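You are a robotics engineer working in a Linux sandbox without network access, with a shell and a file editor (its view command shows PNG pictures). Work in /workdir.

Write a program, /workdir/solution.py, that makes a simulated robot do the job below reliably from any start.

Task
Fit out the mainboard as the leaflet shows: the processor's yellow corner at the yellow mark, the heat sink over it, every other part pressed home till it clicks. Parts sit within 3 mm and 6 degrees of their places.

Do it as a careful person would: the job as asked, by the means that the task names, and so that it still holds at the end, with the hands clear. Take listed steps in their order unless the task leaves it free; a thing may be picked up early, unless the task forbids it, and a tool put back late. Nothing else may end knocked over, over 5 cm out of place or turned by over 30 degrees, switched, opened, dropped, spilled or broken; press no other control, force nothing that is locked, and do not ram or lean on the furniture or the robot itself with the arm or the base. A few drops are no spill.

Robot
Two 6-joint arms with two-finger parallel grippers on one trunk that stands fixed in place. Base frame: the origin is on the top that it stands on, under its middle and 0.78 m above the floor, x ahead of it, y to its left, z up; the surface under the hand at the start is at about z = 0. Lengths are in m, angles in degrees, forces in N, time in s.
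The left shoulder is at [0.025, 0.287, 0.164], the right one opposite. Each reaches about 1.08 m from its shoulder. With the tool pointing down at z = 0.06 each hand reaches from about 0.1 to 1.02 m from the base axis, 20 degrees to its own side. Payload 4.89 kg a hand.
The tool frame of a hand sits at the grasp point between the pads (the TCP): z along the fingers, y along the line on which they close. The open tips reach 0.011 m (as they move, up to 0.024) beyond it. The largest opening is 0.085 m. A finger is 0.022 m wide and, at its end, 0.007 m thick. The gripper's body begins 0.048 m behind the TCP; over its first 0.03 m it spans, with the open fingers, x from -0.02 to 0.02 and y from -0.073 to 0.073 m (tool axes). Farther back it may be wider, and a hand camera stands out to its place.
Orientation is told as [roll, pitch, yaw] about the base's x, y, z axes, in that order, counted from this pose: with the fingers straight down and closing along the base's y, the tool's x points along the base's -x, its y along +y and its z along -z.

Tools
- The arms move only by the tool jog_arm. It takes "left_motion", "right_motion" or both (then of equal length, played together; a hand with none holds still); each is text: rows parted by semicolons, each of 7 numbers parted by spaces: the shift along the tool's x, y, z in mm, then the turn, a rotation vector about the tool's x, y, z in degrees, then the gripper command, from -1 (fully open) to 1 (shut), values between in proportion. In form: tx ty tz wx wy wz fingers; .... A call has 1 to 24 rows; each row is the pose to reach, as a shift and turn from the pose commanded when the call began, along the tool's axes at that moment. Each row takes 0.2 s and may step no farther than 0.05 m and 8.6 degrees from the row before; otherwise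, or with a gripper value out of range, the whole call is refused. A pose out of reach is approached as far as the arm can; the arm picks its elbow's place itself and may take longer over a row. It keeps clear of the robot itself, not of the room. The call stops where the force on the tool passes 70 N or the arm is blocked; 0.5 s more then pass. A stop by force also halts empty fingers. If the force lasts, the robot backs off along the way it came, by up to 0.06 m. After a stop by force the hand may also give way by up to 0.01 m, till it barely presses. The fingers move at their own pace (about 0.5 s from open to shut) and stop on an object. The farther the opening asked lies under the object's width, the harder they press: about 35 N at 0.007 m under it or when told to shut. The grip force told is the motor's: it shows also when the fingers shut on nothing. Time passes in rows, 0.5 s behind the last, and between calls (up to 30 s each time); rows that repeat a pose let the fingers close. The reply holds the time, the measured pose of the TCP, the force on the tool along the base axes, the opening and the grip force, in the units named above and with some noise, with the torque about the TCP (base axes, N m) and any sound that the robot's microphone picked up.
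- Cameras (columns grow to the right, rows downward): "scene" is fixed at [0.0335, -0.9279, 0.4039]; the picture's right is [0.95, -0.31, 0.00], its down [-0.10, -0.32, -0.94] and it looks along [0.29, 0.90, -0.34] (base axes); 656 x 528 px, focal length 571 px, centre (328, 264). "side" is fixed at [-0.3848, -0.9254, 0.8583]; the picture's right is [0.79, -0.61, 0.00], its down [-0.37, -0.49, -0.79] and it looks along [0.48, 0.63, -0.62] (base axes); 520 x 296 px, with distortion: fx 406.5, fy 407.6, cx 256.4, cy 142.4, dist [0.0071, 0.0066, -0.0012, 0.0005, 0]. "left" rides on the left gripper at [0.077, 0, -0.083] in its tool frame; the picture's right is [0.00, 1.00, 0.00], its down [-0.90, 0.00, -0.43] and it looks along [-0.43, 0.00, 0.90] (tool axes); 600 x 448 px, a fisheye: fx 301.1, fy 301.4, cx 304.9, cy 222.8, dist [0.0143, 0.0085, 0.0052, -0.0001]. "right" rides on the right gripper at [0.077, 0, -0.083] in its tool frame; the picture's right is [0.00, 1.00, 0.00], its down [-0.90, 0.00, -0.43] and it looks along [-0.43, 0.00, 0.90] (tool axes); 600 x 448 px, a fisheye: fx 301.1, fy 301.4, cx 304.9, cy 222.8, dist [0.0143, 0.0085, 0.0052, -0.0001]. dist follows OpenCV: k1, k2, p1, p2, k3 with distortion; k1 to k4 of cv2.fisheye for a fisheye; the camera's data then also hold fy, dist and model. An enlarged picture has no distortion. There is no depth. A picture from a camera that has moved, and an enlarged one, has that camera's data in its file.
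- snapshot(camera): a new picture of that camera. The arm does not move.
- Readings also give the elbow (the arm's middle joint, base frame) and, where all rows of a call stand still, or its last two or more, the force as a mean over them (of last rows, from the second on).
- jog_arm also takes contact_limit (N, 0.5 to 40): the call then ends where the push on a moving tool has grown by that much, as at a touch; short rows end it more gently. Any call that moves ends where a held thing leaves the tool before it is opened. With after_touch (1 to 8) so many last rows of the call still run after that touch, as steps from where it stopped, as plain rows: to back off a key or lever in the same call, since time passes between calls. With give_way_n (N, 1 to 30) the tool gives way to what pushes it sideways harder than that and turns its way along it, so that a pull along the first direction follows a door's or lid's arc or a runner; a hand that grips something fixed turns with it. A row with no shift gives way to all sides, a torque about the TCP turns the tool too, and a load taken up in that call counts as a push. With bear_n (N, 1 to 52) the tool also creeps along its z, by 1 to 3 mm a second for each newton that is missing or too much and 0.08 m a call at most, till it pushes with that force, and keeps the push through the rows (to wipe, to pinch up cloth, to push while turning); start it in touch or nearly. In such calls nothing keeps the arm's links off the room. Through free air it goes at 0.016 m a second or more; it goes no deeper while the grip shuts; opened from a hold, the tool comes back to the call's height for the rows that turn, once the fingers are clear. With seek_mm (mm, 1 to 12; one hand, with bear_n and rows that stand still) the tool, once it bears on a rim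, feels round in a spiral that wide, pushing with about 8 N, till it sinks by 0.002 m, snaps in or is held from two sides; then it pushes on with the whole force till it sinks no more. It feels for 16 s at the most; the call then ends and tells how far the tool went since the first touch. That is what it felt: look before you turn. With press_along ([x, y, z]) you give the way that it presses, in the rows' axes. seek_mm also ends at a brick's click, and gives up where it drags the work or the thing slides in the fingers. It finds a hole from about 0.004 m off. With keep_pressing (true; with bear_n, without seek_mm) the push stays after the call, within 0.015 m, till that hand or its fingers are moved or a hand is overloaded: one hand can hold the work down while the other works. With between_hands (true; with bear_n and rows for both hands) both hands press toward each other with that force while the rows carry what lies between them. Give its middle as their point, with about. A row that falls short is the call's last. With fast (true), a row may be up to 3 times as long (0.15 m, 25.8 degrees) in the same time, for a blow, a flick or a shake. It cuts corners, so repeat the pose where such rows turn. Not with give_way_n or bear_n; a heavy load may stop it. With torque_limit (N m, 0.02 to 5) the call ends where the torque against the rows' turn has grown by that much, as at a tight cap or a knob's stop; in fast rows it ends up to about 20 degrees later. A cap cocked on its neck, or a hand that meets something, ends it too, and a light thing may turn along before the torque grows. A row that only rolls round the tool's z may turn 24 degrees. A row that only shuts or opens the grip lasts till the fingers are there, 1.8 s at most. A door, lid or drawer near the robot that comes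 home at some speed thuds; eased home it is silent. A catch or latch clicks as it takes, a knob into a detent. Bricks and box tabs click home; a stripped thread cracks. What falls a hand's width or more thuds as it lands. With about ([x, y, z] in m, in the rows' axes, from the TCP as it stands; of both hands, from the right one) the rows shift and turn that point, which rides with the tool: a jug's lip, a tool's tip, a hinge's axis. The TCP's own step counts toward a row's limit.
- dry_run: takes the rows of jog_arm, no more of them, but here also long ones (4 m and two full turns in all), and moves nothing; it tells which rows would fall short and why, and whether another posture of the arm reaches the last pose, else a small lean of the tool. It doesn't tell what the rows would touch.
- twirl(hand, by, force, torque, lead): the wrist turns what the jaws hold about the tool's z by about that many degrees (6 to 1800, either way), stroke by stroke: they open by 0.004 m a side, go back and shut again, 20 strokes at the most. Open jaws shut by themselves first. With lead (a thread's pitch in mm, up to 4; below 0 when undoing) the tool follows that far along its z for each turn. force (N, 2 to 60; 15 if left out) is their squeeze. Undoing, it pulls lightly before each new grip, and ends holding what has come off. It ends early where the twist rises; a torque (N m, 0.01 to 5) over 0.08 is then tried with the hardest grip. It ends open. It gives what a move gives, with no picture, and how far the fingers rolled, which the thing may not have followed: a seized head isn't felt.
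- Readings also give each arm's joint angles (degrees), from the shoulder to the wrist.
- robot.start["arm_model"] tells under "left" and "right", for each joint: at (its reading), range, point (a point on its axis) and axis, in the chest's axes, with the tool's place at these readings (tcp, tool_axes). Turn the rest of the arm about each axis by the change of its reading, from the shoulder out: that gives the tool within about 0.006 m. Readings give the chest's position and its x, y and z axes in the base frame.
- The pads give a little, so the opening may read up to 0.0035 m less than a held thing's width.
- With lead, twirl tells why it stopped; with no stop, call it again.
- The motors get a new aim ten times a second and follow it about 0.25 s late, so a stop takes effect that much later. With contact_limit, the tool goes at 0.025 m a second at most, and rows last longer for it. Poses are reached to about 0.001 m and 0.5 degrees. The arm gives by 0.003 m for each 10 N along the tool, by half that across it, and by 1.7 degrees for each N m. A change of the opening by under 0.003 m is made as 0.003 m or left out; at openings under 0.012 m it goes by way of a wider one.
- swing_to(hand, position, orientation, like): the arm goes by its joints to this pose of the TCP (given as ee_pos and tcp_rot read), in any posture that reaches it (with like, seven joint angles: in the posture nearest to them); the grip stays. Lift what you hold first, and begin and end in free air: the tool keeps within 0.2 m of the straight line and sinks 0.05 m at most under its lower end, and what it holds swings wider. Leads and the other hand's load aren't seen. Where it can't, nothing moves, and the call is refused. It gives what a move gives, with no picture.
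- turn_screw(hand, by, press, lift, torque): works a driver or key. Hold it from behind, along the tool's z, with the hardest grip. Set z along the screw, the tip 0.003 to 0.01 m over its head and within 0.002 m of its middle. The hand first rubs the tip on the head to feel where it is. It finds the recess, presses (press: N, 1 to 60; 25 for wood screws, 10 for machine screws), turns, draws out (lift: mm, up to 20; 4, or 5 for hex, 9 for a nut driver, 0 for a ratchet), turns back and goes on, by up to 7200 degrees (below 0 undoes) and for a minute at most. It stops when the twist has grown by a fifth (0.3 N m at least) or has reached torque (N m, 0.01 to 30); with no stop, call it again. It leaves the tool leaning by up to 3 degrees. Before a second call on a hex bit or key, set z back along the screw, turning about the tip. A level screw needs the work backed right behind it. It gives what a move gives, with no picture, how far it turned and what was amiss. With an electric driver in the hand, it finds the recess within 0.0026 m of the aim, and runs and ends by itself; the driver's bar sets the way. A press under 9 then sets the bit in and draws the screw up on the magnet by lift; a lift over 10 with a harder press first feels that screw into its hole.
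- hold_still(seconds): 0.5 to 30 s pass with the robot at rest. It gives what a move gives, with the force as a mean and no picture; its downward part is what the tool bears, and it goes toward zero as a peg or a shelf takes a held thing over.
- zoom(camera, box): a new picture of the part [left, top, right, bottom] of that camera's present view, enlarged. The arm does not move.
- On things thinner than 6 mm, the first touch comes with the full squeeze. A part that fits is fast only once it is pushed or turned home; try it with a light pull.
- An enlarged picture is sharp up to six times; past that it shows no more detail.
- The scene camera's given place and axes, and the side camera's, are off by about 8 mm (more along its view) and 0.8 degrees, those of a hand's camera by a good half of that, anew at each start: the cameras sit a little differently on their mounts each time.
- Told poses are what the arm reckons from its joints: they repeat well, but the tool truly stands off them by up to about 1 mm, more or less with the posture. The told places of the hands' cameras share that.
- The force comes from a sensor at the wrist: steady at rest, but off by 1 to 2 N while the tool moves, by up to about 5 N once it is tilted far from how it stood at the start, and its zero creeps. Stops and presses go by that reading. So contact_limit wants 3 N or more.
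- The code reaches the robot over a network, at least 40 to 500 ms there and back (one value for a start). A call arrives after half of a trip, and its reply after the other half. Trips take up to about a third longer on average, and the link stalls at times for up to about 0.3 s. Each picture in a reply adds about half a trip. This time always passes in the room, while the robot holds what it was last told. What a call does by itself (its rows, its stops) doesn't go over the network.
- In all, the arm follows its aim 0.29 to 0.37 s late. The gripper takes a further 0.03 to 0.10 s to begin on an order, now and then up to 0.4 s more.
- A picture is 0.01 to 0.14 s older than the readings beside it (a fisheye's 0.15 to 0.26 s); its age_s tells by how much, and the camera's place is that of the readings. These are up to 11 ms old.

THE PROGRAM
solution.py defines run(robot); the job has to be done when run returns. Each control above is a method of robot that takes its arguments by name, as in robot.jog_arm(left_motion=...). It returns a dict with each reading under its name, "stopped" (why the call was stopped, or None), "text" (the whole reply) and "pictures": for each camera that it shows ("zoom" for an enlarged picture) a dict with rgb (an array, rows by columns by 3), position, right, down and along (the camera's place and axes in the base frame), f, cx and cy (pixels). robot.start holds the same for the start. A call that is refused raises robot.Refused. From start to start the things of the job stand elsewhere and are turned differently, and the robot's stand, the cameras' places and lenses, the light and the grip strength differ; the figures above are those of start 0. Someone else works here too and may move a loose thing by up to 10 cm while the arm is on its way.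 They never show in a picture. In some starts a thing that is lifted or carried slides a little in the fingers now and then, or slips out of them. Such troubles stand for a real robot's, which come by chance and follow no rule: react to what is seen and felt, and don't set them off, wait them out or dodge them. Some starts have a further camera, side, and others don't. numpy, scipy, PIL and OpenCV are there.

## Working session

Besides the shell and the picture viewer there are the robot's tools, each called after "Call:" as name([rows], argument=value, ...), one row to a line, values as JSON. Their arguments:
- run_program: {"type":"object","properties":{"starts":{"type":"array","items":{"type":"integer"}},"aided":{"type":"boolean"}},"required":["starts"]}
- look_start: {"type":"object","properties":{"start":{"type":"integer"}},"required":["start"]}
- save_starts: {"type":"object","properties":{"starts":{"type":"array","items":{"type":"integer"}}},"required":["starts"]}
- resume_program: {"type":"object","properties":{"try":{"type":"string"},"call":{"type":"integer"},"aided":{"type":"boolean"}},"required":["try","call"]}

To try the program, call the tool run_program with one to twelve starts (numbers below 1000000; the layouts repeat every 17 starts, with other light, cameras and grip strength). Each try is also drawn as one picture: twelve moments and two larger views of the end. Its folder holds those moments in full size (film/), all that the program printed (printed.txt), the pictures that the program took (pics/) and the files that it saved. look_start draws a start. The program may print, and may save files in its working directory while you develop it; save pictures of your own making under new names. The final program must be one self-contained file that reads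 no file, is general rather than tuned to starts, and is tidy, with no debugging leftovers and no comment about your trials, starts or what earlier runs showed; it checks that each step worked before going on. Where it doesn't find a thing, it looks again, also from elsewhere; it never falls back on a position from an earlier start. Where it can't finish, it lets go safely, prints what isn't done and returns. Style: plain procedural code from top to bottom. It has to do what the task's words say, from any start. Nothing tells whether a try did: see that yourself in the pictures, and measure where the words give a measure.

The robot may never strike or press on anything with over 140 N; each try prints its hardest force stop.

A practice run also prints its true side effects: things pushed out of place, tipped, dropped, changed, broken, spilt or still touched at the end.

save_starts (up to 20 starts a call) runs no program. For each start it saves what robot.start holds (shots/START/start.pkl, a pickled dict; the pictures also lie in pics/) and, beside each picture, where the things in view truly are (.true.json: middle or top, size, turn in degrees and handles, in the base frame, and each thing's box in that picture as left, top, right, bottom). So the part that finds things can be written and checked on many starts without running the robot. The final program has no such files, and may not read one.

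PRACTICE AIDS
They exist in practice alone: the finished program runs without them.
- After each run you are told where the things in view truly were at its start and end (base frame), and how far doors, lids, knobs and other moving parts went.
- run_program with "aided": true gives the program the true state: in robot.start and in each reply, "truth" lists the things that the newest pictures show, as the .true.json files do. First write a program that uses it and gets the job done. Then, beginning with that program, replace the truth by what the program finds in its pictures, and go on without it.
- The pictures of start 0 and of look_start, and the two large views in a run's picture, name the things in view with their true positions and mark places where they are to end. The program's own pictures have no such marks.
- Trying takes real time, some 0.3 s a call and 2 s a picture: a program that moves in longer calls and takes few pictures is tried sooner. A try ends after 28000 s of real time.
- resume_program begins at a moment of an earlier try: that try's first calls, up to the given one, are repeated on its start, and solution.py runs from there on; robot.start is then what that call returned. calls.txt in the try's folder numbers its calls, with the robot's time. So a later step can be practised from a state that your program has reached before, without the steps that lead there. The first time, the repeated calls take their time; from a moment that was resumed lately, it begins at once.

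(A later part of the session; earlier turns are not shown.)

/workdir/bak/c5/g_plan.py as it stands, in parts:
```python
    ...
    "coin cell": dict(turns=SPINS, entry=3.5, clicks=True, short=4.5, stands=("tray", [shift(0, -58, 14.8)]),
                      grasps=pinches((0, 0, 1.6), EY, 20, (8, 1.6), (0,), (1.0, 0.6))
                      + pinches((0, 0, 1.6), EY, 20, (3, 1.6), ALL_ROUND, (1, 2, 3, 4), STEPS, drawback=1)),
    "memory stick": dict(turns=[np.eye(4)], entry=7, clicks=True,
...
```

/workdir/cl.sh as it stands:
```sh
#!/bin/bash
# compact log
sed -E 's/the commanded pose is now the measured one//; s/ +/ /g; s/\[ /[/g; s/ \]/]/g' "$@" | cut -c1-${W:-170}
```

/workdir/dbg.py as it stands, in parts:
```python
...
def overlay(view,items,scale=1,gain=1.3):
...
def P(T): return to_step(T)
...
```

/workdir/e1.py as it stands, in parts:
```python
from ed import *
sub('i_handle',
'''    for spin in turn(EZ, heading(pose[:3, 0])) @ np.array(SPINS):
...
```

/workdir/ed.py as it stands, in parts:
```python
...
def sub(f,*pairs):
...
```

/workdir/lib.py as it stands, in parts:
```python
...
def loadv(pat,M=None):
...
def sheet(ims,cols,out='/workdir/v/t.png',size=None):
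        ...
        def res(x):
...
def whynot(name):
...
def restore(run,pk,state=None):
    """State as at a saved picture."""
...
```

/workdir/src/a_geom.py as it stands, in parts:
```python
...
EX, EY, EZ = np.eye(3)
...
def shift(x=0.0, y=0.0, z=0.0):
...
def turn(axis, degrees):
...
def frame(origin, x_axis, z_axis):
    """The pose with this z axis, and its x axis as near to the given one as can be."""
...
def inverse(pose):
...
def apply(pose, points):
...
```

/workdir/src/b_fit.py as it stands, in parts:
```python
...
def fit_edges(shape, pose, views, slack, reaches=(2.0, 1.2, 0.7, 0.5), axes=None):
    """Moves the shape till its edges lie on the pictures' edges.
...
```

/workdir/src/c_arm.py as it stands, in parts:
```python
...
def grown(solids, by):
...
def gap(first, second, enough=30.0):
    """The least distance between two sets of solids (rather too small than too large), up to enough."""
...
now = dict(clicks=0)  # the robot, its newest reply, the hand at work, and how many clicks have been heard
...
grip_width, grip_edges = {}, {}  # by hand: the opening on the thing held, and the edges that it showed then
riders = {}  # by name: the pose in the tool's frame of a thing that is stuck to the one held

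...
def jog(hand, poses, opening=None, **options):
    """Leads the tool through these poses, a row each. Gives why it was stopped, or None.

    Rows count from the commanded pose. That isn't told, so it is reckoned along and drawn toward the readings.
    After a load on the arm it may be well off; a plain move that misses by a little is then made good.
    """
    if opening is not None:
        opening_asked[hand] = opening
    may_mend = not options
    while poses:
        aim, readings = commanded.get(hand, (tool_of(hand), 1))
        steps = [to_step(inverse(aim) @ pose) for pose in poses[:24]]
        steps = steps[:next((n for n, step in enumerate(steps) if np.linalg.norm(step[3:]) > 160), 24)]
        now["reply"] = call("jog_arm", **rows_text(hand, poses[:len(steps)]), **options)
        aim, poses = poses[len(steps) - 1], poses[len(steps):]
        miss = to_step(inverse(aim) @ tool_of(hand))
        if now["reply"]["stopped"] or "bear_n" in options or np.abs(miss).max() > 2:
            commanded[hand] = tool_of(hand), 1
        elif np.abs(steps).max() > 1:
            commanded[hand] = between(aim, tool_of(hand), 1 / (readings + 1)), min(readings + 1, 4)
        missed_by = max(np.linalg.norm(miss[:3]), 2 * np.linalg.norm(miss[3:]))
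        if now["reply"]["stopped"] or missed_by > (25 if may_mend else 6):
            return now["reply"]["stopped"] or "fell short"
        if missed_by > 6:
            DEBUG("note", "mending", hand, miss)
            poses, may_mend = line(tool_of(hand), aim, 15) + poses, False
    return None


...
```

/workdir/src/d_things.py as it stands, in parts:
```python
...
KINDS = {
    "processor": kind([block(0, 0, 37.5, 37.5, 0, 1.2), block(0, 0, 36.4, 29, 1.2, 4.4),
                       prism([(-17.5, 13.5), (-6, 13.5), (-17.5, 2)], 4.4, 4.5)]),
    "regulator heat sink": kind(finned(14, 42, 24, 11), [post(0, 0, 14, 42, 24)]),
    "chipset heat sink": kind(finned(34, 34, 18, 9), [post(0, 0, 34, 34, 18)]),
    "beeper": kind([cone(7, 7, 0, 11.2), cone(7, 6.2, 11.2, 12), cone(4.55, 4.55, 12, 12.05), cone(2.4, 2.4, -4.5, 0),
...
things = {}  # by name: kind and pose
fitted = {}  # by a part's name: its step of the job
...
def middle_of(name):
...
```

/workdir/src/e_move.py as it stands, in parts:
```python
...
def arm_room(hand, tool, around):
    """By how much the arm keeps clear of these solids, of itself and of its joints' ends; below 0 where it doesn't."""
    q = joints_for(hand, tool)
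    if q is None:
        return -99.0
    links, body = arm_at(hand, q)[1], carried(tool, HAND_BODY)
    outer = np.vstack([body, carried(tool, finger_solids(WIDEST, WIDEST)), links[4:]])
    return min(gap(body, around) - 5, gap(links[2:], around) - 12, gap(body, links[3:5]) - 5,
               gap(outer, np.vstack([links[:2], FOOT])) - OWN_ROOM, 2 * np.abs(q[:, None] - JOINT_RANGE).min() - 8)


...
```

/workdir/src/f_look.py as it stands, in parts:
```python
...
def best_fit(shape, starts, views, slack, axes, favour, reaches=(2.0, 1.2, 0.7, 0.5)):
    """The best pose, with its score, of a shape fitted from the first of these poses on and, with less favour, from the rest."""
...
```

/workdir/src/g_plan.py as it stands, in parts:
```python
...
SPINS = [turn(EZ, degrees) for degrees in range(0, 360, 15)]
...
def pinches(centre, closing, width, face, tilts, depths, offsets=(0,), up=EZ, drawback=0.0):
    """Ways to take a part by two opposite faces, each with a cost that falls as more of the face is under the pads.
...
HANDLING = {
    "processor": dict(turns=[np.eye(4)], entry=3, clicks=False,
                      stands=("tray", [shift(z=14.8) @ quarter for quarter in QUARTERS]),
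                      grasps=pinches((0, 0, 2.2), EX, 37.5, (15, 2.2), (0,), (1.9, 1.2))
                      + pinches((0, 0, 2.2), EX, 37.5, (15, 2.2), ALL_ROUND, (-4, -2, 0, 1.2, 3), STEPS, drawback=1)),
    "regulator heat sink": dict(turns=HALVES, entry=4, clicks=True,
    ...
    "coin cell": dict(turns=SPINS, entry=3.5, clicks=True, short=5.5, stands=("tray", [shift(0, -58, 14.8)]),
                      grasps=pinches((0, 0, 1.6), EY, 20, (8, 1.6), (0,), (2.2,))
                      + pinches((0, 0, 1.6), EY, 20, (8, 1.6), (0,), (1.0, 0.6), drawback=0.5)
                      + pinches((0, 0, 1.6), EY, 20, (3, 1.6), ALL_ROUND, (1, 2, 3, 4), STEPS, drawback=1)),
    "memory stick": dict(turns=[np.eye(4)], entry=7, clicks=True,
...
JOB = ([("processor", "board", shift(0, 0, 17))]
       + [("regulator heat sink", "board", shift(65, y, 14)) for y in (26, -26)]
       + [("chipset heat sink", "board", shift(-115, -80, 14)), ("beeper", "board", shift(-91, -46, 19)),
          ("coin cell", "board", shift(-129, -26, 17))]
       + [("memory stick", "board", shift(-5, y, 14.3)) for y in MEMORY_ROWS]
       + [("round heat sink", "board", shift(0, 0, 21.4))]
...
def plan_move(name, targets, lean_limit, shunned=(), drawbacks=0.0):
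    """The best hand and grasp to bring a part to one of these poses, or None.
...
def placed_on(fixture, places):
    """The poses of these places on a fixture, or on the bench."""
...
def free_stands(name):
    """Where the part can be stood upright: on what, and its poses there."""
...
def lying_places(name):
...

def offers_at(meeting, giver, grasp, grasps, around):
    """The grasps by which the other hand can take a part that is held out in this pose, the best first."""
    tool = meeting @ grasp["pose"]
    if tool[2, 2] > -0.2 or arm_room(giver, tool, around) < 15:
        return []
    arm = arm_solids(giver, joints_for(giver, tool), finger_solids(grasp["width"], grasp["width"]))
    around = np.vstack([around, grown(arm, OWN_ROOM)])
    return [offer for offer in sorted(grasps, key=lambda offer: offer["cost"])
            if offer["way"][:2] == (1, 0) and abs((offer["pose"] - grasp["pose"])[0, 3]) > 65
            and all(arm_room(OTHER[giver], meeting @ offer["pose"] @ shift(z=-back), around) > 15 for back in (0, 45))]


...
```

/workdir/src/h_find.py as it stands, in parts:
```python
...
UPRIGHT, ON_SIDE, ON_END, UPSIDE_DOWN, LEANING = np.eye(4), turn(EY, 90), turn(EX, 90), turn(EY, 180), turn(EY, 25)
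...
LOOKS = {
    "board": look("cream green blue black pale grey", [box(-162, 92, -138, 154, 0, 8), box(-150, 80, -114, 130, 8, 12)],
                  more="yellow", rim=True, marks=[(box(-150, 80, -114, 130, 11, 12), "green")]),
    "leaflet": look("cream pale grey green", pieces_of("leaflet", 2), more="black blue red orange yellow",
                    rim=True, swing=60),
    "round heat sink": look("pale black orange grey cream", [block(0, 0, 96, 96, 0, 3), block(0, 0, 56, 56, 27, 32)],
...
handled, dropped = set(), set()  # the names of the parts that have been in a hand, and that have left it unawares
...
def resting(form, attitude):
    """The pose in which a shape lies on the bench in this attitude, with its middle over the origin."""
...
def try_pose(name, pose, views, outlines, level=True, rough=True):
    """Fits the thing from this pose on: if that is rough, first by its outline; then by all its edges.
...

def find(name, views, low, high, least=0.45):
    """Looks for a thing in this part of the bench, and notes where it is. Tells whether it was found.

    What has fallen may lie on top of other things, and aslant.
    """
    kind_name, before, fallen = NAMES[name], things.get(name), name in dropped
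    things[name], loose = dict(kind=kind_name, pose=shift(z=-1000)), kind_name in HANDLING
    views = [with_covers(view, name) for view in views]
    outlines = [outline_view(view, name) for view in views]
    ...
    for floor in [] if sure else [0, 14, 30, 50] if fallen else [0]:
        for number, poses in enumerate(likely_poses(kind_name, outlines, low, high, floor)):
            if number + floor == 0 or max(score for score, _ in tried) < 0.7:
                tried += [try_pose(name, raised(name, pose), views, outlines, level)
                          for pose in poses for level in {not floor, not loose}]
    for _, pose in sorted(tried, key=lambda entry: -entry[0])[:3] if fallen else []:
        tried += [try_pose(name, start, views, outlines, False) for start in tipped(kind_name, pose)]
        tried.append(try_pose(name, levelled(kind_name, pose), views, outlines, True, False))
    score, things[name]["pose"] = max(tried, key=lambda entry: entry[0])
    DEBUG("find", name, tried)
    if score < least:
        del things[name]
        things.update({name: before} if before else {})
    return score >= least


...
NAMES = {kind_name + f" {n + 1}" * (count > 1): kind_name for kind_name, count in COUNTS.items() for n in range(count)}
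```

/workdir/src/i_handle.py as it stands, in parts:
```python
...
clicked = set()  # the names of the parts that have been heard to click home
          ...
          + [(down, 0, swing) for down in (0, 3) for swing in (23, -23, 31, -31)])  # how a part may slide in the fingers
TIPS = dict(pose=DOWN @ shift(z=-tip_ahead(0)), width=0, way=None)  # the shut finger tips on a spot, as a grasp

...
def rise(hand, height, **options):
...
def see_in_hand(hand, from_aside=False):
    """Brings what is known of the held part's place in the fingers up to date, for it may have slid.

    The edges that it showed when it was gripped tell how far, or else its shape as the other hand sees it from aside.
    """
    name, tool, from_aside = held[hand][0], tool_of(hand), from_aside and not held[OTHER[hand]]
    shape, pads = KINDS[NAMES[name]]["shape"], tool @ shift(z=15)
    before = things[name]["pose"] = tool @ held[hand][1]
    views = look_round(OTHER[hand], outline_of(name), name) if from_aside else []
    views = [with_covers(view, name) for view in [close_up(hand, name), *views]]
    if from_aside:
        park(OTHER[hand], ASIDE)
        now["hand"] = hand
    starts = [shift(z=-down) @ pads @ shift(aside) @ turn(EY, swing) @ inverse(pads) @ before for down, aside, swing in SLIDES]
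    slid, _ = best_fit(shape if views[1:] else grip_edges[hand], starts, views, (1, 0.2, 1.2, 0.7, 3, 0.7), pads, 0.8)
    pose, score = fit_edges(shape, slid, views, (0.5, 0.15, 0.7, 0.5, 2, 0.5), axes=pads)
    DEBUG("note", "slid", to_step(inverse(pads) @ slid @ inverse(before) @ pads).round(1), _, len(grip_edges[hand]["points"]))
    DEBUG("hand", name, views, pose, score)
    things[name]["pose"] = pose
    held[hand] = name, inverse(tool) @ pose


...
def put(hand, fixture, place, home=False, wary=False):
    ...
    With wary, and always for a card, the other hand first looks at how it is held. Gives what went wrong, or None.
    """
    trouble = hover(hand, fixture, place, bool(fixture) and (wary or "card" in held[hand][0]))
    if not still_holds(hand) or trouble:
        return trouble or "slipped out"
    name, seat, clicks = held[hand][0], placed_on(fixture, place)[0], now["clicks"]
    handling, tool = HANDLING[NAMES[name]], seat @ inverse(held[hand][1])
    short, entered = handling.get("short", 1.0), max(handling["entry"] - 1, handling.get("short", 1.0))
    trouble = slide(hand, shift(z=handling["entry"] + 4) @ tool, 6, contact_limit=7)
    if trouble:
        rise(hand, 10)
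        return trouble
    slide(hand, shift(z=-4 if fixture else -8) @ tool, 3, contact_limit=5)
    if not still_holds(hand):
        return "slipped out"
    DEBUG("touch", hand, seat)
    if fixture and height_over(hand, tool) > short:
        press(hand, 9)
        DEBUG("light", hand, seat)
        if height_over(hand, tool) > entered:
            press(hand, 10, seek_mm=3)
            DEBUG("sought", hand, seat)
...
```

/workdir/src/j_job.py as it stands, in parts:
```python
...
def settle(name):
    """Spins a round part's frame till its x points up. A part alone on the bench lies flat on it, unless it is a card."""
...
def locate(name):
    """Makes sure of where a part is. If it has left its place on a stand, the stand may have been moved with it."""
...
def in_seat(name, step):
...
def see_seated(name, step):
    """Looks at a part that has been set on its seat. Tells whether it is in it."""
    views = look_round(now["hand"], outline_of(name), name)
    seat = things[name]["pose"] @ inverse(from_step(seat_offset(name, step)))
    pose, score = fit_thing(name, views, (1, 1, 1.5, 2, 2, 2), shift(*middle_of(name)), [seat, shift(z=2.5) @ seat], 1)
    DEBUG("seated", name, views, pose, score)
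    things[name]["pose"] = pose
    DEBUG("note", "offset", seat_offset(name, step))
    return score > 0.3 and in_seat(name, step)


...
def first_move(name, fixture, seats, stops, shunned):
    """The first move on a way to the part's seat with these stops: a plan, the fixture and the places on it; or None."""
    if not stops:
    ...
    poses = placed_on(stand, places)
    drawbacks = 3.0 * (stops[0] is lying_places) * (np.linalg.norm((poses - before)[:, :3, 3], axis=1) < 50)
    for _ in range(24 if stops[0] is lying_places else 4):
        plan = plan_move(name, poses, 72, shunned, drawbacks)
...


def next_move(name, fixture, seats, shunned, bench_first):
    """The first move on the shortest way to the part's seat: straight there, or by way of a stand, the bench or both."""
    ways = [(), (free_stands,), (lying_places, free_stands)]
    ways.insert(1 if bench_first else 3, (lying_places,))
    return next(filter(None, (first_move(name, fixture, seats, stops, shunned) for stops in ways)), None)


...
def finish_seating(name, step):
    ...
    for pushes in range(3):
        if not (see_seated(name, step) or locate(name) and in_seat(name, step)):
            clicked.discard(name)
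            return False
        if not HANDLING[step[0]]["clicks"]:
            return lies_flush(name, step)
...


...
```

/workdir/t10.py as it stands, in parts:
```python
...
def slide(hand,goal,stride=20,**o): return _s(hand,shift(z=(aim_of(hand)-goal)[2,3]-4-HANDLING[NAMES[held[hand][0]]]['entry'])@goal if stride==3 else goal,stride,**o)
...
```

```bash
cd /workdir && cat > t24.py <<'E'
exec(open('lib.py').read())
import multiprocessing as mp
def job(a):
    run,pk=a
    vs=loadv(f'runs/{run}/{pk}_hand*.pkl'); name=vs[0]['name']; shape=KINDS[name]['shape']
    tool=vs[0]['tool']; pads=tool@shift(z=15); before=vs[0]['things'][name]['pose']
    ax=frame(pads[:3,3],before[:3,0],before[:3,2]); res=[]
    for dr in np.arange(-1.5,11,1.5):
      for dn in (0,3,6):
       for tw in (0,-2,2):
        s=shift(z=-dn)@ax@turn(EX,dr)@turn(EZ,tw)@inverse(ax)@before
        p,sc=fit_edges(shape,s,vs,(1,.5,1.2,2,3,2),(3,2,1.2,.7,.5),axes=pads); res.append((round(float(sc),2),P(inverse(ax)@p@inverse(before)@ax).round(1),p))
    res.sort(key=lambda r:-r[0]); old=vs[0]['fitted']
    print(run,pk,name[:4],'old %.2f'%fit_edges(shape,old,vs,(.01,)*6,(.5,))[1],P(inverse(ax)@old@inverse(before)@ax).round(1),'new',*res[0][:2],'tab moves',(res[0][2]-old)[:3,3].round(1),flush=True)
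    return [overlay(v,[(shape,res[0][2])]) for v in vs]
L=[('031_start40','219'),('031_start43','227'),('025_start26','217'),('029_start9','027'),('031_start38','176'),('030_start20','170'),('025_start24','181'),('025_start29','174'),('031_start34','204'),('031_start35','200'),('031_start43','212')]
with mp.Pool(4) as p: ims=p.map(job,L)
sheet(ims[0]+ims[1]+ims[4],3,size=520)
E
OMP_NUM_THREADS=1 OPENBLAS_NUM_THREADS=1 python3 t24.py; nproc
```

```text
025_start26 217 yell old 0.30 [-0.5  0.   0.2  0.  -0.4 -0.1] new 0.38 [ 0.9 -0.1 -0.1  2.3 -0.1 -0.7] tab moves [ 0.6  2.7 -2.4]
029_start9 027 blue old 0.36 [-1.  -0.  -0.   0.1 -1.8 -0. ] new 0.58 [-1.2  0.  -1.5  0.8  0.3 -0.4] tab moves [-3.3  0.9 -2.4]
031_start43 227 blue old 0.26 [-0.2  0.   0.1  0.5 -0.  -0.3] new 0.5 [-2.8 -0.4 -1.6  1.7 -1.2 -1. ] tab moves [-2.1  1.2 -3.3]
031_start40 219 blue old 0.18 [ 0.2 -0.  -0.1  0.1  0.   0.1] new 0.32 [-1.6  0.2 -0.6  5.9  0.  -1.8] tab moves [-4.2  7.7 -8.2]
031_start38 176 blue old 0.35 [ 0.4  0.1  0.4  0.9 -0.1 -0.4] new 0.5 [ 0.8 -0.   0.6  1.5 -0.4 -1.3] tab moves [-0.5  0.7 -0.6]
030_start20 170 blue old 0.43 [ 0.3  0.  -0.7  0.2 -0.4 -0.2] new 0.43 [ 0.3  0.  -0.6  0.1 -0.4 -0.2] tab moves [ 0.  -0.1  0.1]
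025_start29 174 blue old 0.45 [ 1.3 -0.1 -2.3 -0.4 -0.3  0.1] new 0.43 [ 1.1 -0.4 -1.8 -0.4 -0.4  0.2] tab moves [-0.1 -0.3  0.6]
025_start24 181 blue old 0.43 [-0.7  0.1 -0.8  1.5  0.9 -0.4] new 0.48 [ 0.2 -0.2 -0.5  1.7  1.1 -1. ] tab moves [-0.  0. -0.]
031_start43 212 yell old 0.48 [ 0.4  0.1 -0.3  0.2 -0.1 -0.3] new 0.52 [ 1.3  0.4 -1.2  0.2  0.5  0.3] tab moves [ 0.7  0.3 -0.9]
031_start35 200 blue old 0.54 [ 0.1  0.2 -0.   0.6 -1.2 -0.3] new 0.54 [ 0.1  0.2 -0.2  0.5 -1.3 -0.3] tab moves [ 0.1 -0.1 -0. ]
031_start34 204 blue old 0.51 [-0.9  0.1 -3.   0.3  0.2 -0.5] new 0.51 [-0.8  0.1 -3.   0.3  0.2 -0.6] tab moves [ 0.  0. -0.]
2
```

View /workdir/v/t.png

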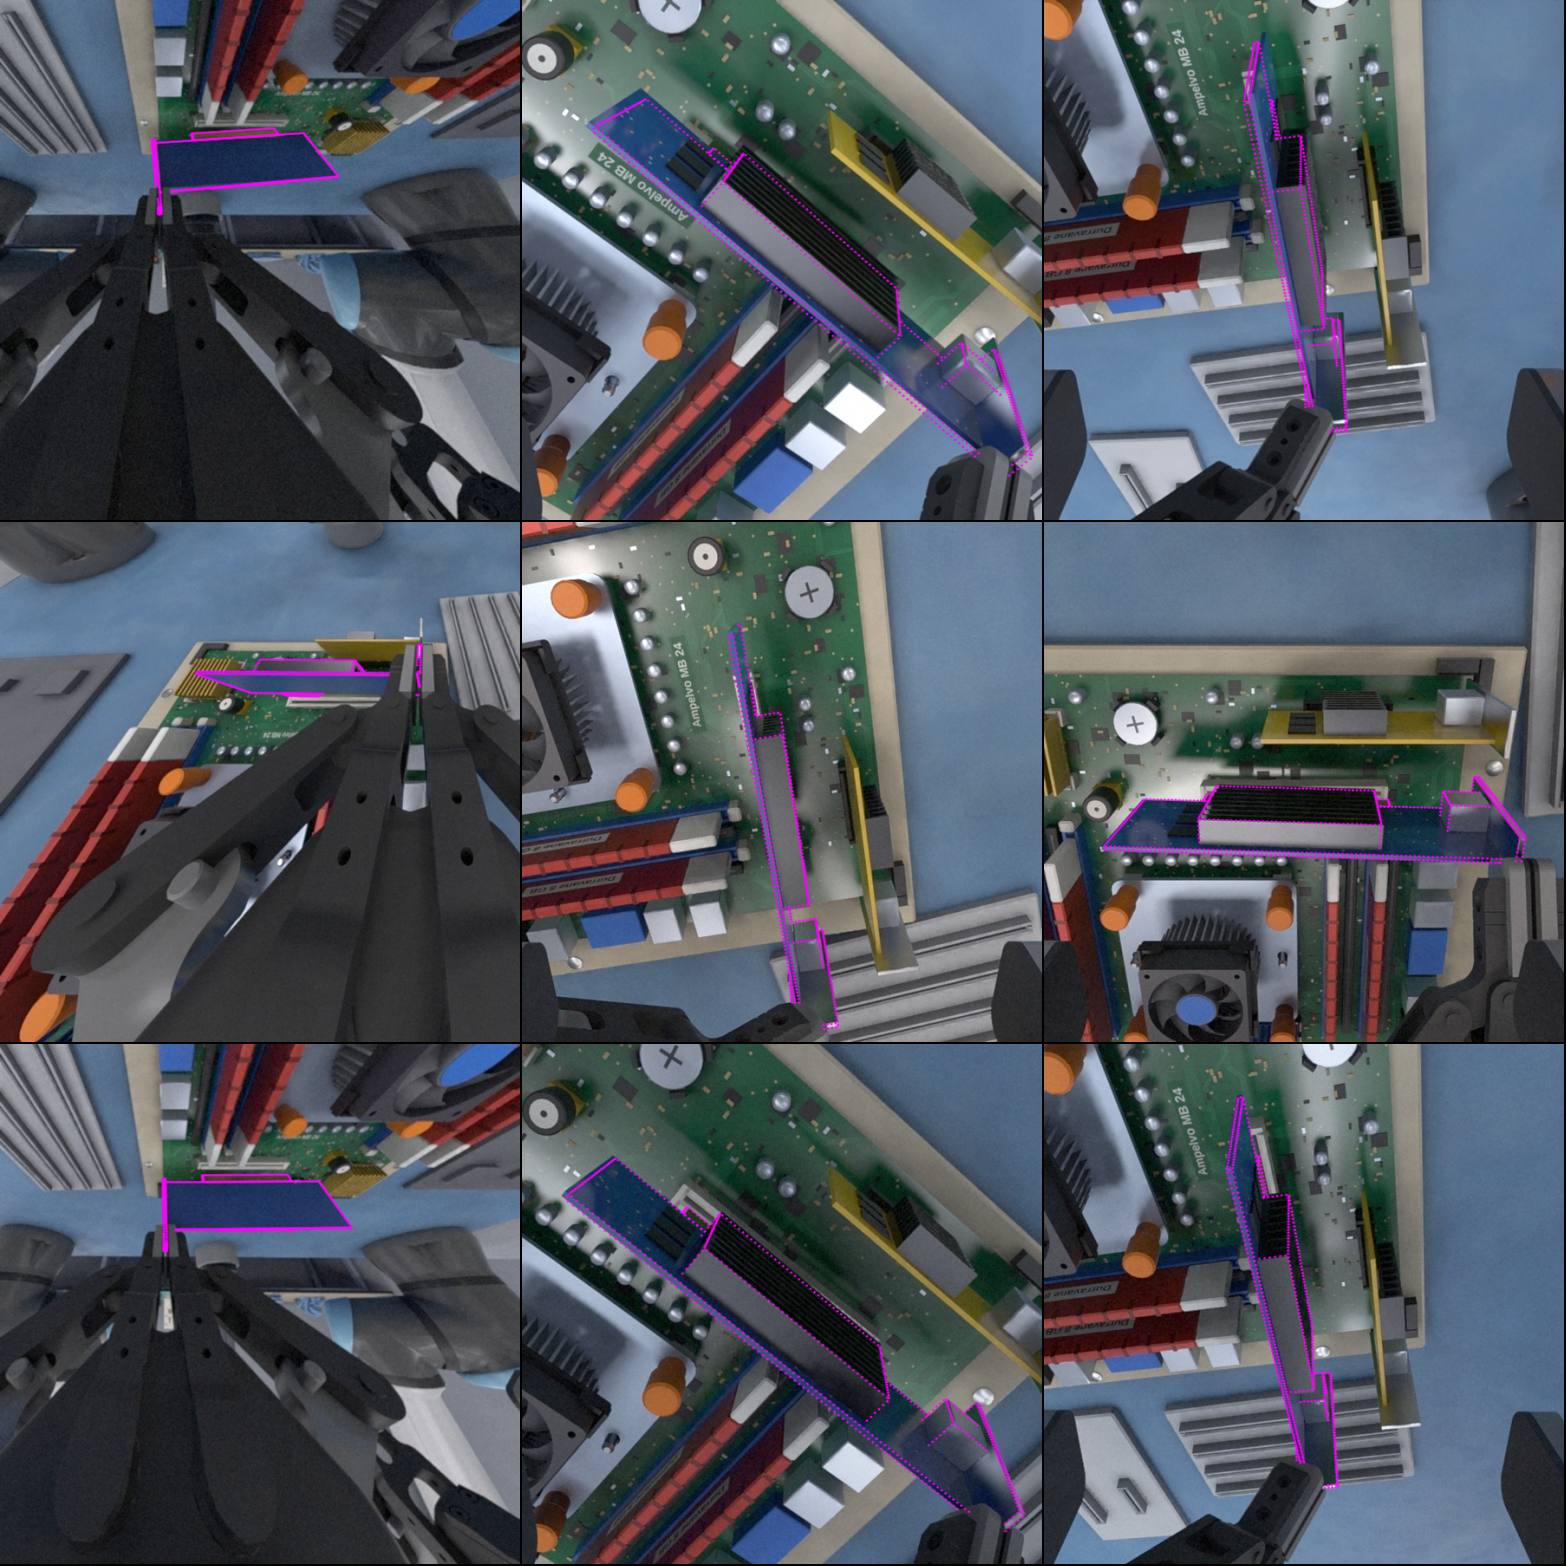

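```bash
cd /workdir && mkdir -p bak/c11 && cp src/*.py dbg.py bak/c11/ && cat > e7.py <<'E'
from ed import *
sub('i_handle','''TIPS = dict(''','''SAGS = [(sag, twist) for sag in np.arange(0, 10, 1.5) for twist in (0, 2, -2)]  # how a card may sag from a pinch of its bracket
TIPS = dict(''')
sub('i_handle','''    pose, score = fit_edges(shape, slid, views, (0.5, 0.15, 0.7, 0.5, 2, 0.5), axes=pads)
''','''    if views[1:]:
        hinge = frame(pads[:3, 3], before[:3, 0], before[:3, 2])
        starts = [hinge @ turn(EX, sag) @ turn(EZ, twist) @ inverse(hinge) @ pose for pose in (slid, before) for sag, twist in SAGS]
        slid, _ = best_fit(shape, starts, views, (1, 0.5, 1.2, 2, 3, 2), pads, 0.95, (3, 2, 1.2, 0.7, 0.5))
    pose, score = fit_edges(shape, slid, views, (0.5, 0.15, 0.7, 0.5, 2, 0.5), axes=pads)
''')
sub('h_find','''def find(name, views''','''def flipped(kind_name, pose):
    """The poses in which the thing has much the same outline, but is the other way round."""
    middle = LOOKS[kind_name]["shape"]["pieces"][0].mean(axis=0)
    return [pose @ shift(*middle) @ turn(axis, 180) @ shift(*-middle) for axis in (EX, EY, EZ)]


def find(name, views''')
sub('h_find','''    score, things[name]["pose"] = max(tried, key=lambda entry: entry[0])
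''','''    for start in flipped(kind_name, max(tried, key=lambda entry: entry[0])[1]) if fallen else []:
        tried += [try_pose(name, start, views, outlines, False, rough) for rough in (True, False)]
    score, things[name]["pose"] = max(tried, key=lambda entry: entry[0])
''')
E
python3 e7.py; cat > t25.py <<'E'
exec(open('lib.py').read())
VERB=False
def tf(run,pk,st,name,start=None):
    restore(run,pk,st); vs=loadv(f'runs/{run}/{pk}*.pkl'); handled.add(name); dropped.add(name)
    if start is not None: things[name]['pose']=start
    c=middle_of(name); r=KINDS[NAMES[name]]['radius']; t=time.time()
    keepd=globals()['DEBUG']; globals()['DEBUG']=lambda tag,*a: print(sorted([round(float(x[0]),2) for x in a[1]],reverse=True)[:4]) if tag=='find' else None
    ok=find(name,vs,c-1.5*r-25,c+1.5*r+25); T=things[name]['pose']
    print(run,pk,ok,middle_of(name).round(1),'up',T[:3,2],'x',T[:3,0],'%.0fs'%(time.time()-t))
    return [overlay(v,[(KINDS[NAMES[name]]['shape'],T)]) for v in vs[:2]]
if __name__=='__main__':
    ims=tf('031_start40','221_close',17,'blue card')+tf('031_start40','228_close',17,'blue card')+tf('031_start36','076_close',5,'coin cell')
    sheet(ims,3,size=450)
E
python3 t25.py
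```

```text
[0.89, 0.87, 0.66, 0.66]
031_start40 221_close True [224.6   3.7  43.4] up [-0.36  0.03  0.93] x [ 0.93 -0.06  0.37] 19s
[0.79, 0.77, 0.69, 0.68]
031_start40 228_close True [221.8   4.5  49.2] up [-0.36 -0.06  0.93] x [ 0.93 -0.06  0.36] 7s
[1.18, 1.18, 1.18, 1.18]
031_start36 076_close True [273.3 -29.5  21.4] up [ 0.03 -0.22 -0.98] x [-0.98 -0.19  0.02] 2s
```

View /workdir/v/t.png

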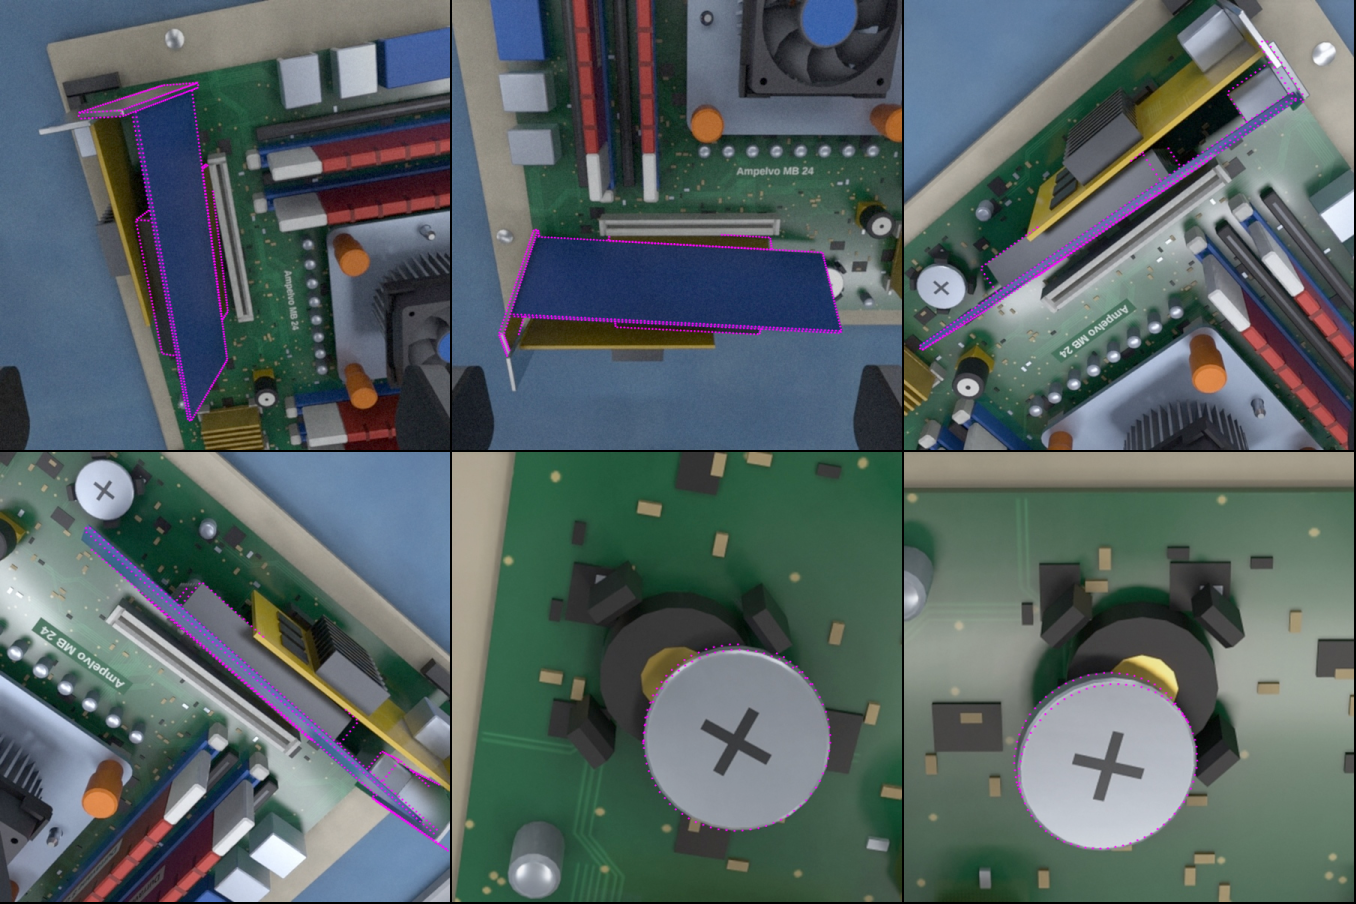

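```bash
cd /workdir && cat > e7.py <<'E'
from ed import *
sub('h_find','''        tried += [try_pose(name, start, views, outlines, False, rough) for rough in (True, False)]
''','''        fits = [try_pose(name, start, views, outlines, False, rough) for rough in (True, False)]
        tried += [(0.95 * score, fit) for score, fit in fits]
''')
sub('j_job','''    return score > 0.3 and in_seat(name, step)''','''    return score > (0.3 if name in clicked else 0.45) and in_seat(name, step)''')
sub('j_job','''        if not (see_seated(name, step) or locate(name) and in_seat(name, step)):
            clicked.discard(name)
            return False
''','''        if not see_seated(name, step):
            dropped.add(name)
            if not (locate(name) and in_seat(name, step)):
                clicked.discard(name)
                return False
        dropped.discard(name)
''')
sub('g_plan','''                      grasps=pinches((0, 0, 1.6), EY, 20, (8, 1.6), (0,), (2.2,))
                      + pinches((0, 0, 1.6), EY, 20, (8, 1.6), (0,), (1.0, 0.6), drawback=0.5)
''','''                      grasps=pinches((0, 0, 1.6), EY, 20, (8, 1.6), (0,), (1.0, 0.6))
''')
E
python3 e7.py; sed -n '/^\[1356\]/,$p' runs/031_start42/log.txt | W=170 ./cl.sh | head -20; python3 grid.py v/t.png 4 430 runs/031_start42/16[0-9]_close_pin4[ab].jpg runs/031_start36/079_close*.jpg; ls runs/031_start42/*pin4*.jpg | tail -8
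```

```text
[1356] !! jog right stopped in row 15 (right hand): the held thing left the tool; ['heard: thud'] [369. -323. 101.] []
[1356] lost [369.3 -323.4 100.7] F [-0.8 -1. -1.1] w 0.0 heard: thud stopped in row 15 (right hand): the held thing left the tool; 
[1356] TEXT: right joints allow a turn about the tool's z of: [220.0, -130.0] | heard: thud | stopped in row 15 (right hand): the held thing left the tool; 
[1356] note put failed stopped in row 15 (right hand): the held thing left the tool; 
[1356] note TROUBLE push pin 4 stopped in row 15 (right hand): the held thing left the tool; 
[1356] note searching push pin 4 0
[1367] 168_close_pin4 4 [0.8, 0.71, 0.7] at [372.3 -352. 16.2] up [0. -0. -1.] x [0.92 -0.4 0.] TRUE- [-0.3 -0. -0.2] tilt 180
[1376] 169_close_pin4 2 [1.05, 1.05, 1.05] at [372.2 -351.7 16.2] up [0. -0. -1.] x [1. 0.03 0.] TRUE- [-0.2 -0.3 -0.2] tilt 180
[1376] note no move push pin 4
[1388] note nudge [354.39 -363.85 16.25 0. 0. 34.29] [12.39 8.45 0.] -1.96
[1394] nudged [362.9 -358.3 41.2] F [-0.1 -0.7 2.5] w 0.0 touch 
[1402] 170_close_pin4 2 [1.04, 1.03, 0.97] at [372.3 -351.5 16.2] up [0. -0. -1.] x [1. -0.03 0.] TRUE- [-0.3 0.5 -0.2] tilt 180
[1402] note no move push pin 4
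[1415] note nudge [358.5 -333.62 16.25 0. 0. -52.23] [9.19 -11.86 0.] -1.97
[1421] nudged [364. -341. 40.] F [0.3 0.7 0.7] w 0.0 touch 
[1428] 171_close_pin4 2 [1.06, 1.05, 1.05] at [372.4 -351.8 16.2] up [0. -0. -1.] x [1. 0.03 0.] TRUE- [-0.4 -0.2 -0.2] tilt 180
[1428] note no move push pin 4
[1442] note nudge [355.41 -341.26 16.25 0. 0. -31.78] [12.75 -7.9 0.] -1.79
[1447] nudged [361.8 -344.5 40.4] F [-0.1 0.1 0.7] w 0.0 touch 
runs/031_start42/168_close_pin4c.jpg
runs/031_start42/168_close_pin4d.jpg
runs/031_start42/169_close_pin4a.jpg
runs/031_start42/169_close_pin4b.jpg
runs/031_start42/170_close_pin4a.jpg
runs/031_start42/170_close_pin4b.jpg
runs/031_start42/171_close_pin4a.jpg
runs/031_start42/171_close_pin4b.jpg
```

```bash
cd /workdir && python3 grid.py v/t.png 4 400 runs/031_start42/168_close_pin4a.jpg runs/031_start42/169_close_pin4[ab].jpg runs/031_start36/079_close_coincella.jpg; cat > t26.py <<'E'
exec(open('lib.py').read())
restore('031_start42','169_close',14); whynot('push pin 4'); print(P(things['tray']['pose']), P(inverse(things['tray']['pose'])@things['push pin 4']['pose']))
restore('031_start36','079_close',5); whynot('coin cell')
E
python3 t26.py
```

```text
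push pin 4 [ 372. -352.   16.] up [ 0.  0. -1.] z [ 0. -0. -1.] lowest -0.0 {'tray': 12.3}
    right [(3.5, 18, (1, -150, 0), 6), (3.5, 18, (1, -150, 0), 7), (3.5, 18, (1, -150, 0), 8)] ways ok [-180, -165, -150, -135, -120, 120, 135, 150, 165]
    left [(3.5, 18, (1, -180, 0), 7), (3.5, 18, (1, -180, 0), 8), (3.5, 18, (1, -180, 0), 19)] ways ok [-180, -165, -150, -135, 135, 150, 165]
[ 229.9  -221.81   -0.34    0.01    0.01   -0.09] [ 142.51 -129.67   24.39  179.96    3.28    0.01]
coin cell [271. -41.  18.] up [ 0.57 -0.15  0.81] z [-0.19 -0.56  0.81] lowest 10.9 {'board': -2.4, 'chipset heat sink': 11.0, 'beeper': 16.1}
    right [(-1.8, 18, (1, 30, 0), 23), (-1.8, 18, (1, 30, 1), 23), (-1.8, 18, (1, -30, 0), 11)] ways ok []
    left [(-1.8, 18, (1, 30, 0), 23), (-1.8, 18, (1, 30, 1), 23), (-1.8, 18, (1, -30, 0), 11)] ways ok []
```

View /workdir/v/t.png

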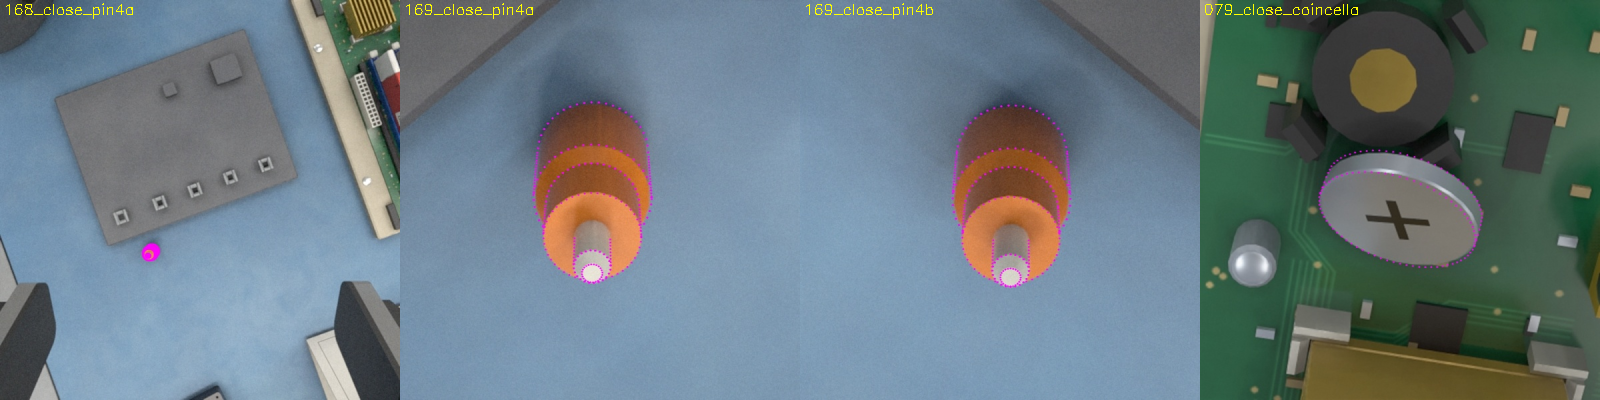

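```bash
cd /workdir && cat > t26.py <<'E'
exec(open('lib.py').read())
restore('031_start42','169_close',14); n='push pin 4'; settle(n); now['hand']='right'
print(things[n]['pose'])
st,pl=lying_places(n); print(len(pl),[p[:3,3].round(0) for p in pl[::8]])
poses=placed_on(st,pl); plan=plan_move(n,poses,72); print(plan and (plan[0],plan[1]['way'],plan[3]))
st,pl=free_stands(n); print(st,len(pl))
if plan:
    things[n]['pose']=poses[plan[3]]; p2=plan_move(n,placed_on(st,pl),72); print(p2 and (p2[0],p2[1]['way']))
    if p2:
        things[n]['pose']=placed_on(st,pl)[p2[3]]; step=JOB[14]; print(step); seats=step[2]@np.array(SPINS)
        print(first_move(n,step[1],seats,(),()) is not None)
E
python3 t26.py
```

```text
[[   0.33   -0.94   -0.    372.22]
 [  -0.94   -0.33    0.   -351.7 ]
 [  -0.     -0.     -1.     24.  ]
 [   0.      0.      0.      1.  ]]
40 [array([ 402., -205.,    7.]), array([ 402., -280.,    7.]), array([ 402., -355.,    7.]), array([ 477., -280.,    7.]), array([ 377., -430.,    7.])]
None
tray 96
```

```bash
cd /workdir && cat > e7.py <<'E'
from ed import *
sub('g_plan','''def offers_at(''','''def dropping_places(name):
    """A little over its lying places, for when the fingers would meet the bench first."""
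    return None, [shift(z=5) @ place for place in lying_places(name)[1]]


def offers_at(''')
sub('j_job','''3.0 * (stops[0] is lying_places) *''','''3.0 * (stops[0] is not free_stands) *''')
sub('j_job','''range(24 if stops[0] is lying_places else 4)''','''range(4 if stops[0] is free_stands else 24)''')
sub('j_job','''    ways = [(), (free_stands,), (lying_places, free_stands)]
''','''    ways = [(), (free_stands,), (lying_places, free_stands), (dropping_places, free_stands)]
''')
sub('e_move','''    return min(gap(body, around) - 5, gap(links[2:], around) - 12, gap(body, links[3:5]) - 5,''','''    return min(gap(body, around) - 5, gap(grown(links[2:], link_room), around), gap(body, links[3:5]) - 5,''')
sub('c_arm','''riders = {}''','''link_room = np.array([[14.0], [36], [30], [22], [18]])  # how far the links keep from things, from the elbow outward
riders = {}''')
sub('c_arm','''        if now["reply"]["stopped"] or missed_by > (25 if may_mend else 6):
''','''        if "blocked" in (now["reply"]["stopped"] or ""):
            link_room[:] += 15
        may_mend = may_mend and np.linalg.norm(now["reply"][hand + "_wrist_force"]) < 10
        if now["reply"]["stopped"] or missed_by > (25 if may_mend else 6):
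''')
sub('i_handle','''    trouble = slide(hand, shift(z=handling["entry"] + 4) @ tool, 6, contact_limit=7)
    if trouble:
        rise(hand, 10)
        return trouble
    slide(hand, shift(z=-4 if fixture else -8) @ tool, 3, contact_limit=5)
''','''    trouble = slide(hand, shift(z=handling["entry"] + 4) @ tool, 6, contact_limit=7)
    if trouble or "blocked" in (slide(hand, shift(z=-4 if fixture else -8) @ tool, 3, contact_limit=5) or ""):
        rise(hand, 10)
        return "something in the way"
''')
E
python3 e7.py; cat > t27.py <<'E'
exec(open('lib.py').read())
VERB=False
cases={'push pin 1':14,'beeper':4,'regulator heat sink 1':1,'chipset heat sink':3,'fan':15,'processor':0,'coin cell':5,'round heat sink':10,'memory stick 1':6,'blue card':17}
for n in list(cases)[int(sys.argv[1])::2]:
    k=NAMES[n]; step=JOB[cases[n]]; seats=step[2]@np.array(HANDLING[k]['turns'])
    for an,att in (('side',ON_SIDE),('side2',inverse(ON_SIDE)),('end',ON_END),('down',UPSIDE_DOWN)):
        if an=='side2' and 'card' not in n or an in('side','end') and k in('processor','coin cell','round heat sink') or an in('end','down') and 'card' in n or k=='memory stick' and an!='end': continue
        restore('031_start42','169_close',14); now['hand']='right'; fitted.pop(n,None); things.pop('push pin 4')
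        things[n]['pose']=shift(450,-330)@turn(EZ,20)@resting(KINDS[k]['shape'],att); settle(n); out=[]; t=time.time()
        for i in range(5):
            m=next_move(n,step[1],seats,[],False)
            if m is None: out.append('NONE'); break
            plan,fx,pl=m; out.append((plan[0],plan[1]['way'],fx))
            if fx==step[1]: break
            T=placed_on(fx,pl)[plan[3]]
            things[n]['pose']=T if fx else shift(z=-apply(T,KINDS[k]['shape']['corners'])[:,2].min())@T
        print(n,an,out,'%.0fs'%(time.time()-t),flush=True)
E
cat par.sh; ./par.sh t27.py 0 1
```

```text
#!/bin/bash
# par.sh script starts...
f=$1; shift; printf '%s\n' "$@" | OMP_NUM_THREADS=1 OPENBLAS_NUM_THREADS=1 xargs -P2 -n1 python3 $f
push pin 1 side [('right', (1, -90, 0), None), ('right', (1, -60, 1), 'tray'), ('right', (1, 0, 1), 'round heat sink')] 6s
push pin 1 end [('right', (1, -60, 1), 'tray'), ('right', (1, 0, 1), 'round heat sink')] 3s
beeper side [('right', (1, -90, 0), None), ('right', (1, 45, 1), 'tray'), ('right', (1, 15, 0), 'board')] 18s
beeper end [('right', (1, -45, 1), 'tray'), ('right', (1, 15, 0), 'board')] 5s
push pin 1 down [('right', (1, -120, 0), None), ('right', (1, -90, 0), None), ('right', (1, -60, 1), 'tray'), ('right', (1, 0, 1), 'round heat sink')] 26s
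regulator heat sink 1 side [('right', (1, -90, 0), None), ('right', (1, -60, 1), None), ('right', (0, 15, 0), 'board')] 5s
regulator heat sink 1 end [('right', (0, 315, 1), None), ('right', (0, 15, 0), 'board')] 1s
regulator heat sink 1 down [('right', (0, 225, 1), None), ('right', (0, 300, 1), None), ('right', (0, 15, 0), 'board')] 2s
fan side ['NONE'] 1s
fan end [('right', (1, -45, 1), None), ('right', (1, 0, 0), 'round heat sink')] 2s
fan down ['NONE'] 0s
coin cell down ['NONE'] 0s
beeper down [('right', (1, -120, 0), None), ('right', (1, 45, 1), 'tray'), ('right', (1, 15, 0), 'board')] 32s
chipset heat sink side [('right', (1, -90, 0), None), ('right', (1, -45, 0), None), ('right', (0, 0, 1), 'board')] 6s
chipset heat sink end [('right', (0, -45, 1), None), ('right', (1, 0, 1), 'board')] 2s
memory stick 1 end ['NONE'] 18s
chipset heat sink down [('right', (0, -135, 1), None), ('right', (0, -60, 1), None), ('right', (1, 0, 1), 'board')] 4s
processor down ['NONE'] 0s
round heat sink down ['NONE'] 0s
blue card side ['NONE'] 1s
blue card side2 [('left', (1, 60, 0), 'board')] 0s
```

```bash
cd /workdir && cat xcache.py xdrop.py x2.py x3.py mk.sh; cat src/h_calib.py | head -40
```

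```text
_lob=look_over_bench
START=[None]
def look_over_bench():
    import glob
    c=pickle.load(open('/workdir/cache.pk','rb')).get(tuple(np.round(now['robot'].start['pictures']['scene']['position'],4)))
    if c is None: return _lob()
    things.update(c['things']); mount.update(c['mount']); gains.update(c['gains']); now['hand']='right'; park('left',ASIDE); START[0]=c['s']
    for f in sorted(glob.glob(f"/workdir/runs/013_start{c['s']}/sur_*.pkl")):
        v=pickle.load(open(f,'rb'))
        if 'jpg' in v: v['rgb']=np.ascontiguousarray(cv2.imdecode(v.pop('jpg'),1)[:,:,::-1])
        v['pose']=v['tool']@mount[v['hand']]; v['subject']=ball(on_level(v,np.array([300.,300]),0),200); first_views.append(v)
    return []

_travel=travel; DROPPED={}; RNG=np.random.default_rng(5)
def travel(hand,goal,onward=()):
    if held[hand] and abs(goal[1,3]-things['board']['pose'][1,3])<150 and goal[2,3]<125 and NAMES[held[hand][0]] not in DROPPED and NAMES[held[hand][0]] in DROPS:
        k=NAMES[held[hand][0]]; DROPPED[k]=1; rows=route(hand,goal)
        if rows:
            n=max(1,int(len(rows)*DROPS[k])); jog(hand,rows[:n]); log('INDUCED',k,n,len(rows),tool_of(hand)[:3,3].round(0))
            w=opening_of(hand); set_fingers(hand,min(85,w+16)); set_fingers(hand,0); return 'the held thing left the tool'
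    return _travel(hand,goal,onward)
DROPS={}
def run(robot):
    now.update(robot=robot, reply=robot.start, hand=None)
    look_over_bench(); DROPS.update(PLANS[START[0]]); done=set()
    for step in JOB:
        if step[0] in DROPS and step[0] not in done:
            done.add(step[0]); ok=do_step(step); DEBUG("note","DONE" if ok else "FAILED",step[0]); print(step[0],ok,end='; ')
PLANS={3:{'processor':.75,'regulator heat sink':.7,'memory stick':.4},4:{'chipset heat sink':.75,'beeper':.8,'coin cell':.75},
5:{'memory stick':.7,'yellow card':.7,'coin cell':.5},6:{'round heat sink':.7,'push pin':.8,'fan':.7}}

def run(robot):
    now.update(robot=robot, reply=robot.start, hand=None); LIMIT[0]=330
    look_over_bench()
    log('result',do_step(JOB[-2]),do_step(JOB[-1]))
#!/bin/bash
# mk.sh extra...  -> solution.py
cd /workdir; cat src/*.py "$@" > solution.py; python3 -m py_compile solution.py


# ---------------------------------------------------------------- finding out how the hands' cameras sit


def level_grid(low, high, z, pitch):
    """Points on a level, in rows by y and columns by x."""
    x, y = np.meshgrid(np.arange(low[0], high[0], pitch), np.arange(low[1], high[1], pitch))
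    return np.dstack([x, y, np.full(x.shape, float(z))])


def features(view, grid):
    """Marked spots in the picture as it would be from straight above: places on the grid, descriptions, pixels; or None."""
    pixels = project(view, grid).astype(np.float32)
    grey = cv2.cvtColor(sample(view["rgb"], pixels), cv2.COLOR_RGB2GRAY)
    sift = cv2.SIFT_create(3000, contrastThreshold=0.02)
    spots = {spot.pt: cv2.KeyPoint(*spot.pt, spot.size, 0, spot.response, spot.octave)
             for spot in sift.detect(grey, in_picture(view, pixels, 8).astype(np.uint8))}
    if len(spots) < 50:
        return None
    spots, descriptions = sift.compute(grey, list(spots.values()))
    places = np.array([spot.pt for spot in spots]).reshape(-1, 2) - 0.25
    return places, descriptions, sample(pixels, places)


def feature_tracks(views):
    """Rows of a spot's number, a view's number and the pixel, for spots of the first view that others show too."""
    (places, descriptions, pixels), *others = [view["features"] for view in views]
    rows = [[n, 0, *pixel] for n, pixel in enumerate(pixels)]
    for number, other in enumerate(others, 1):
        for best, second in cv2.BFMatcher().knnMatch(descriptions, other[1], k=2):
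            if best.distance < 0.7 * second.distance and np.linalg.norm(places[best.queryIdx] - other[0][best.trainIdx]) < 120:
                rows.append([best.queryIdx, number, *other[2][best.trainIdx]])
    rows = np.array(rows)
    spot = rows[:, 0].astype(int)
    return rows[np.bincount(spot)[spot] >= 4]


def ray_misses(guess, tools, seen_in, ways, spot, weight):
    """By how much the rays to each spot miss their common point.
```

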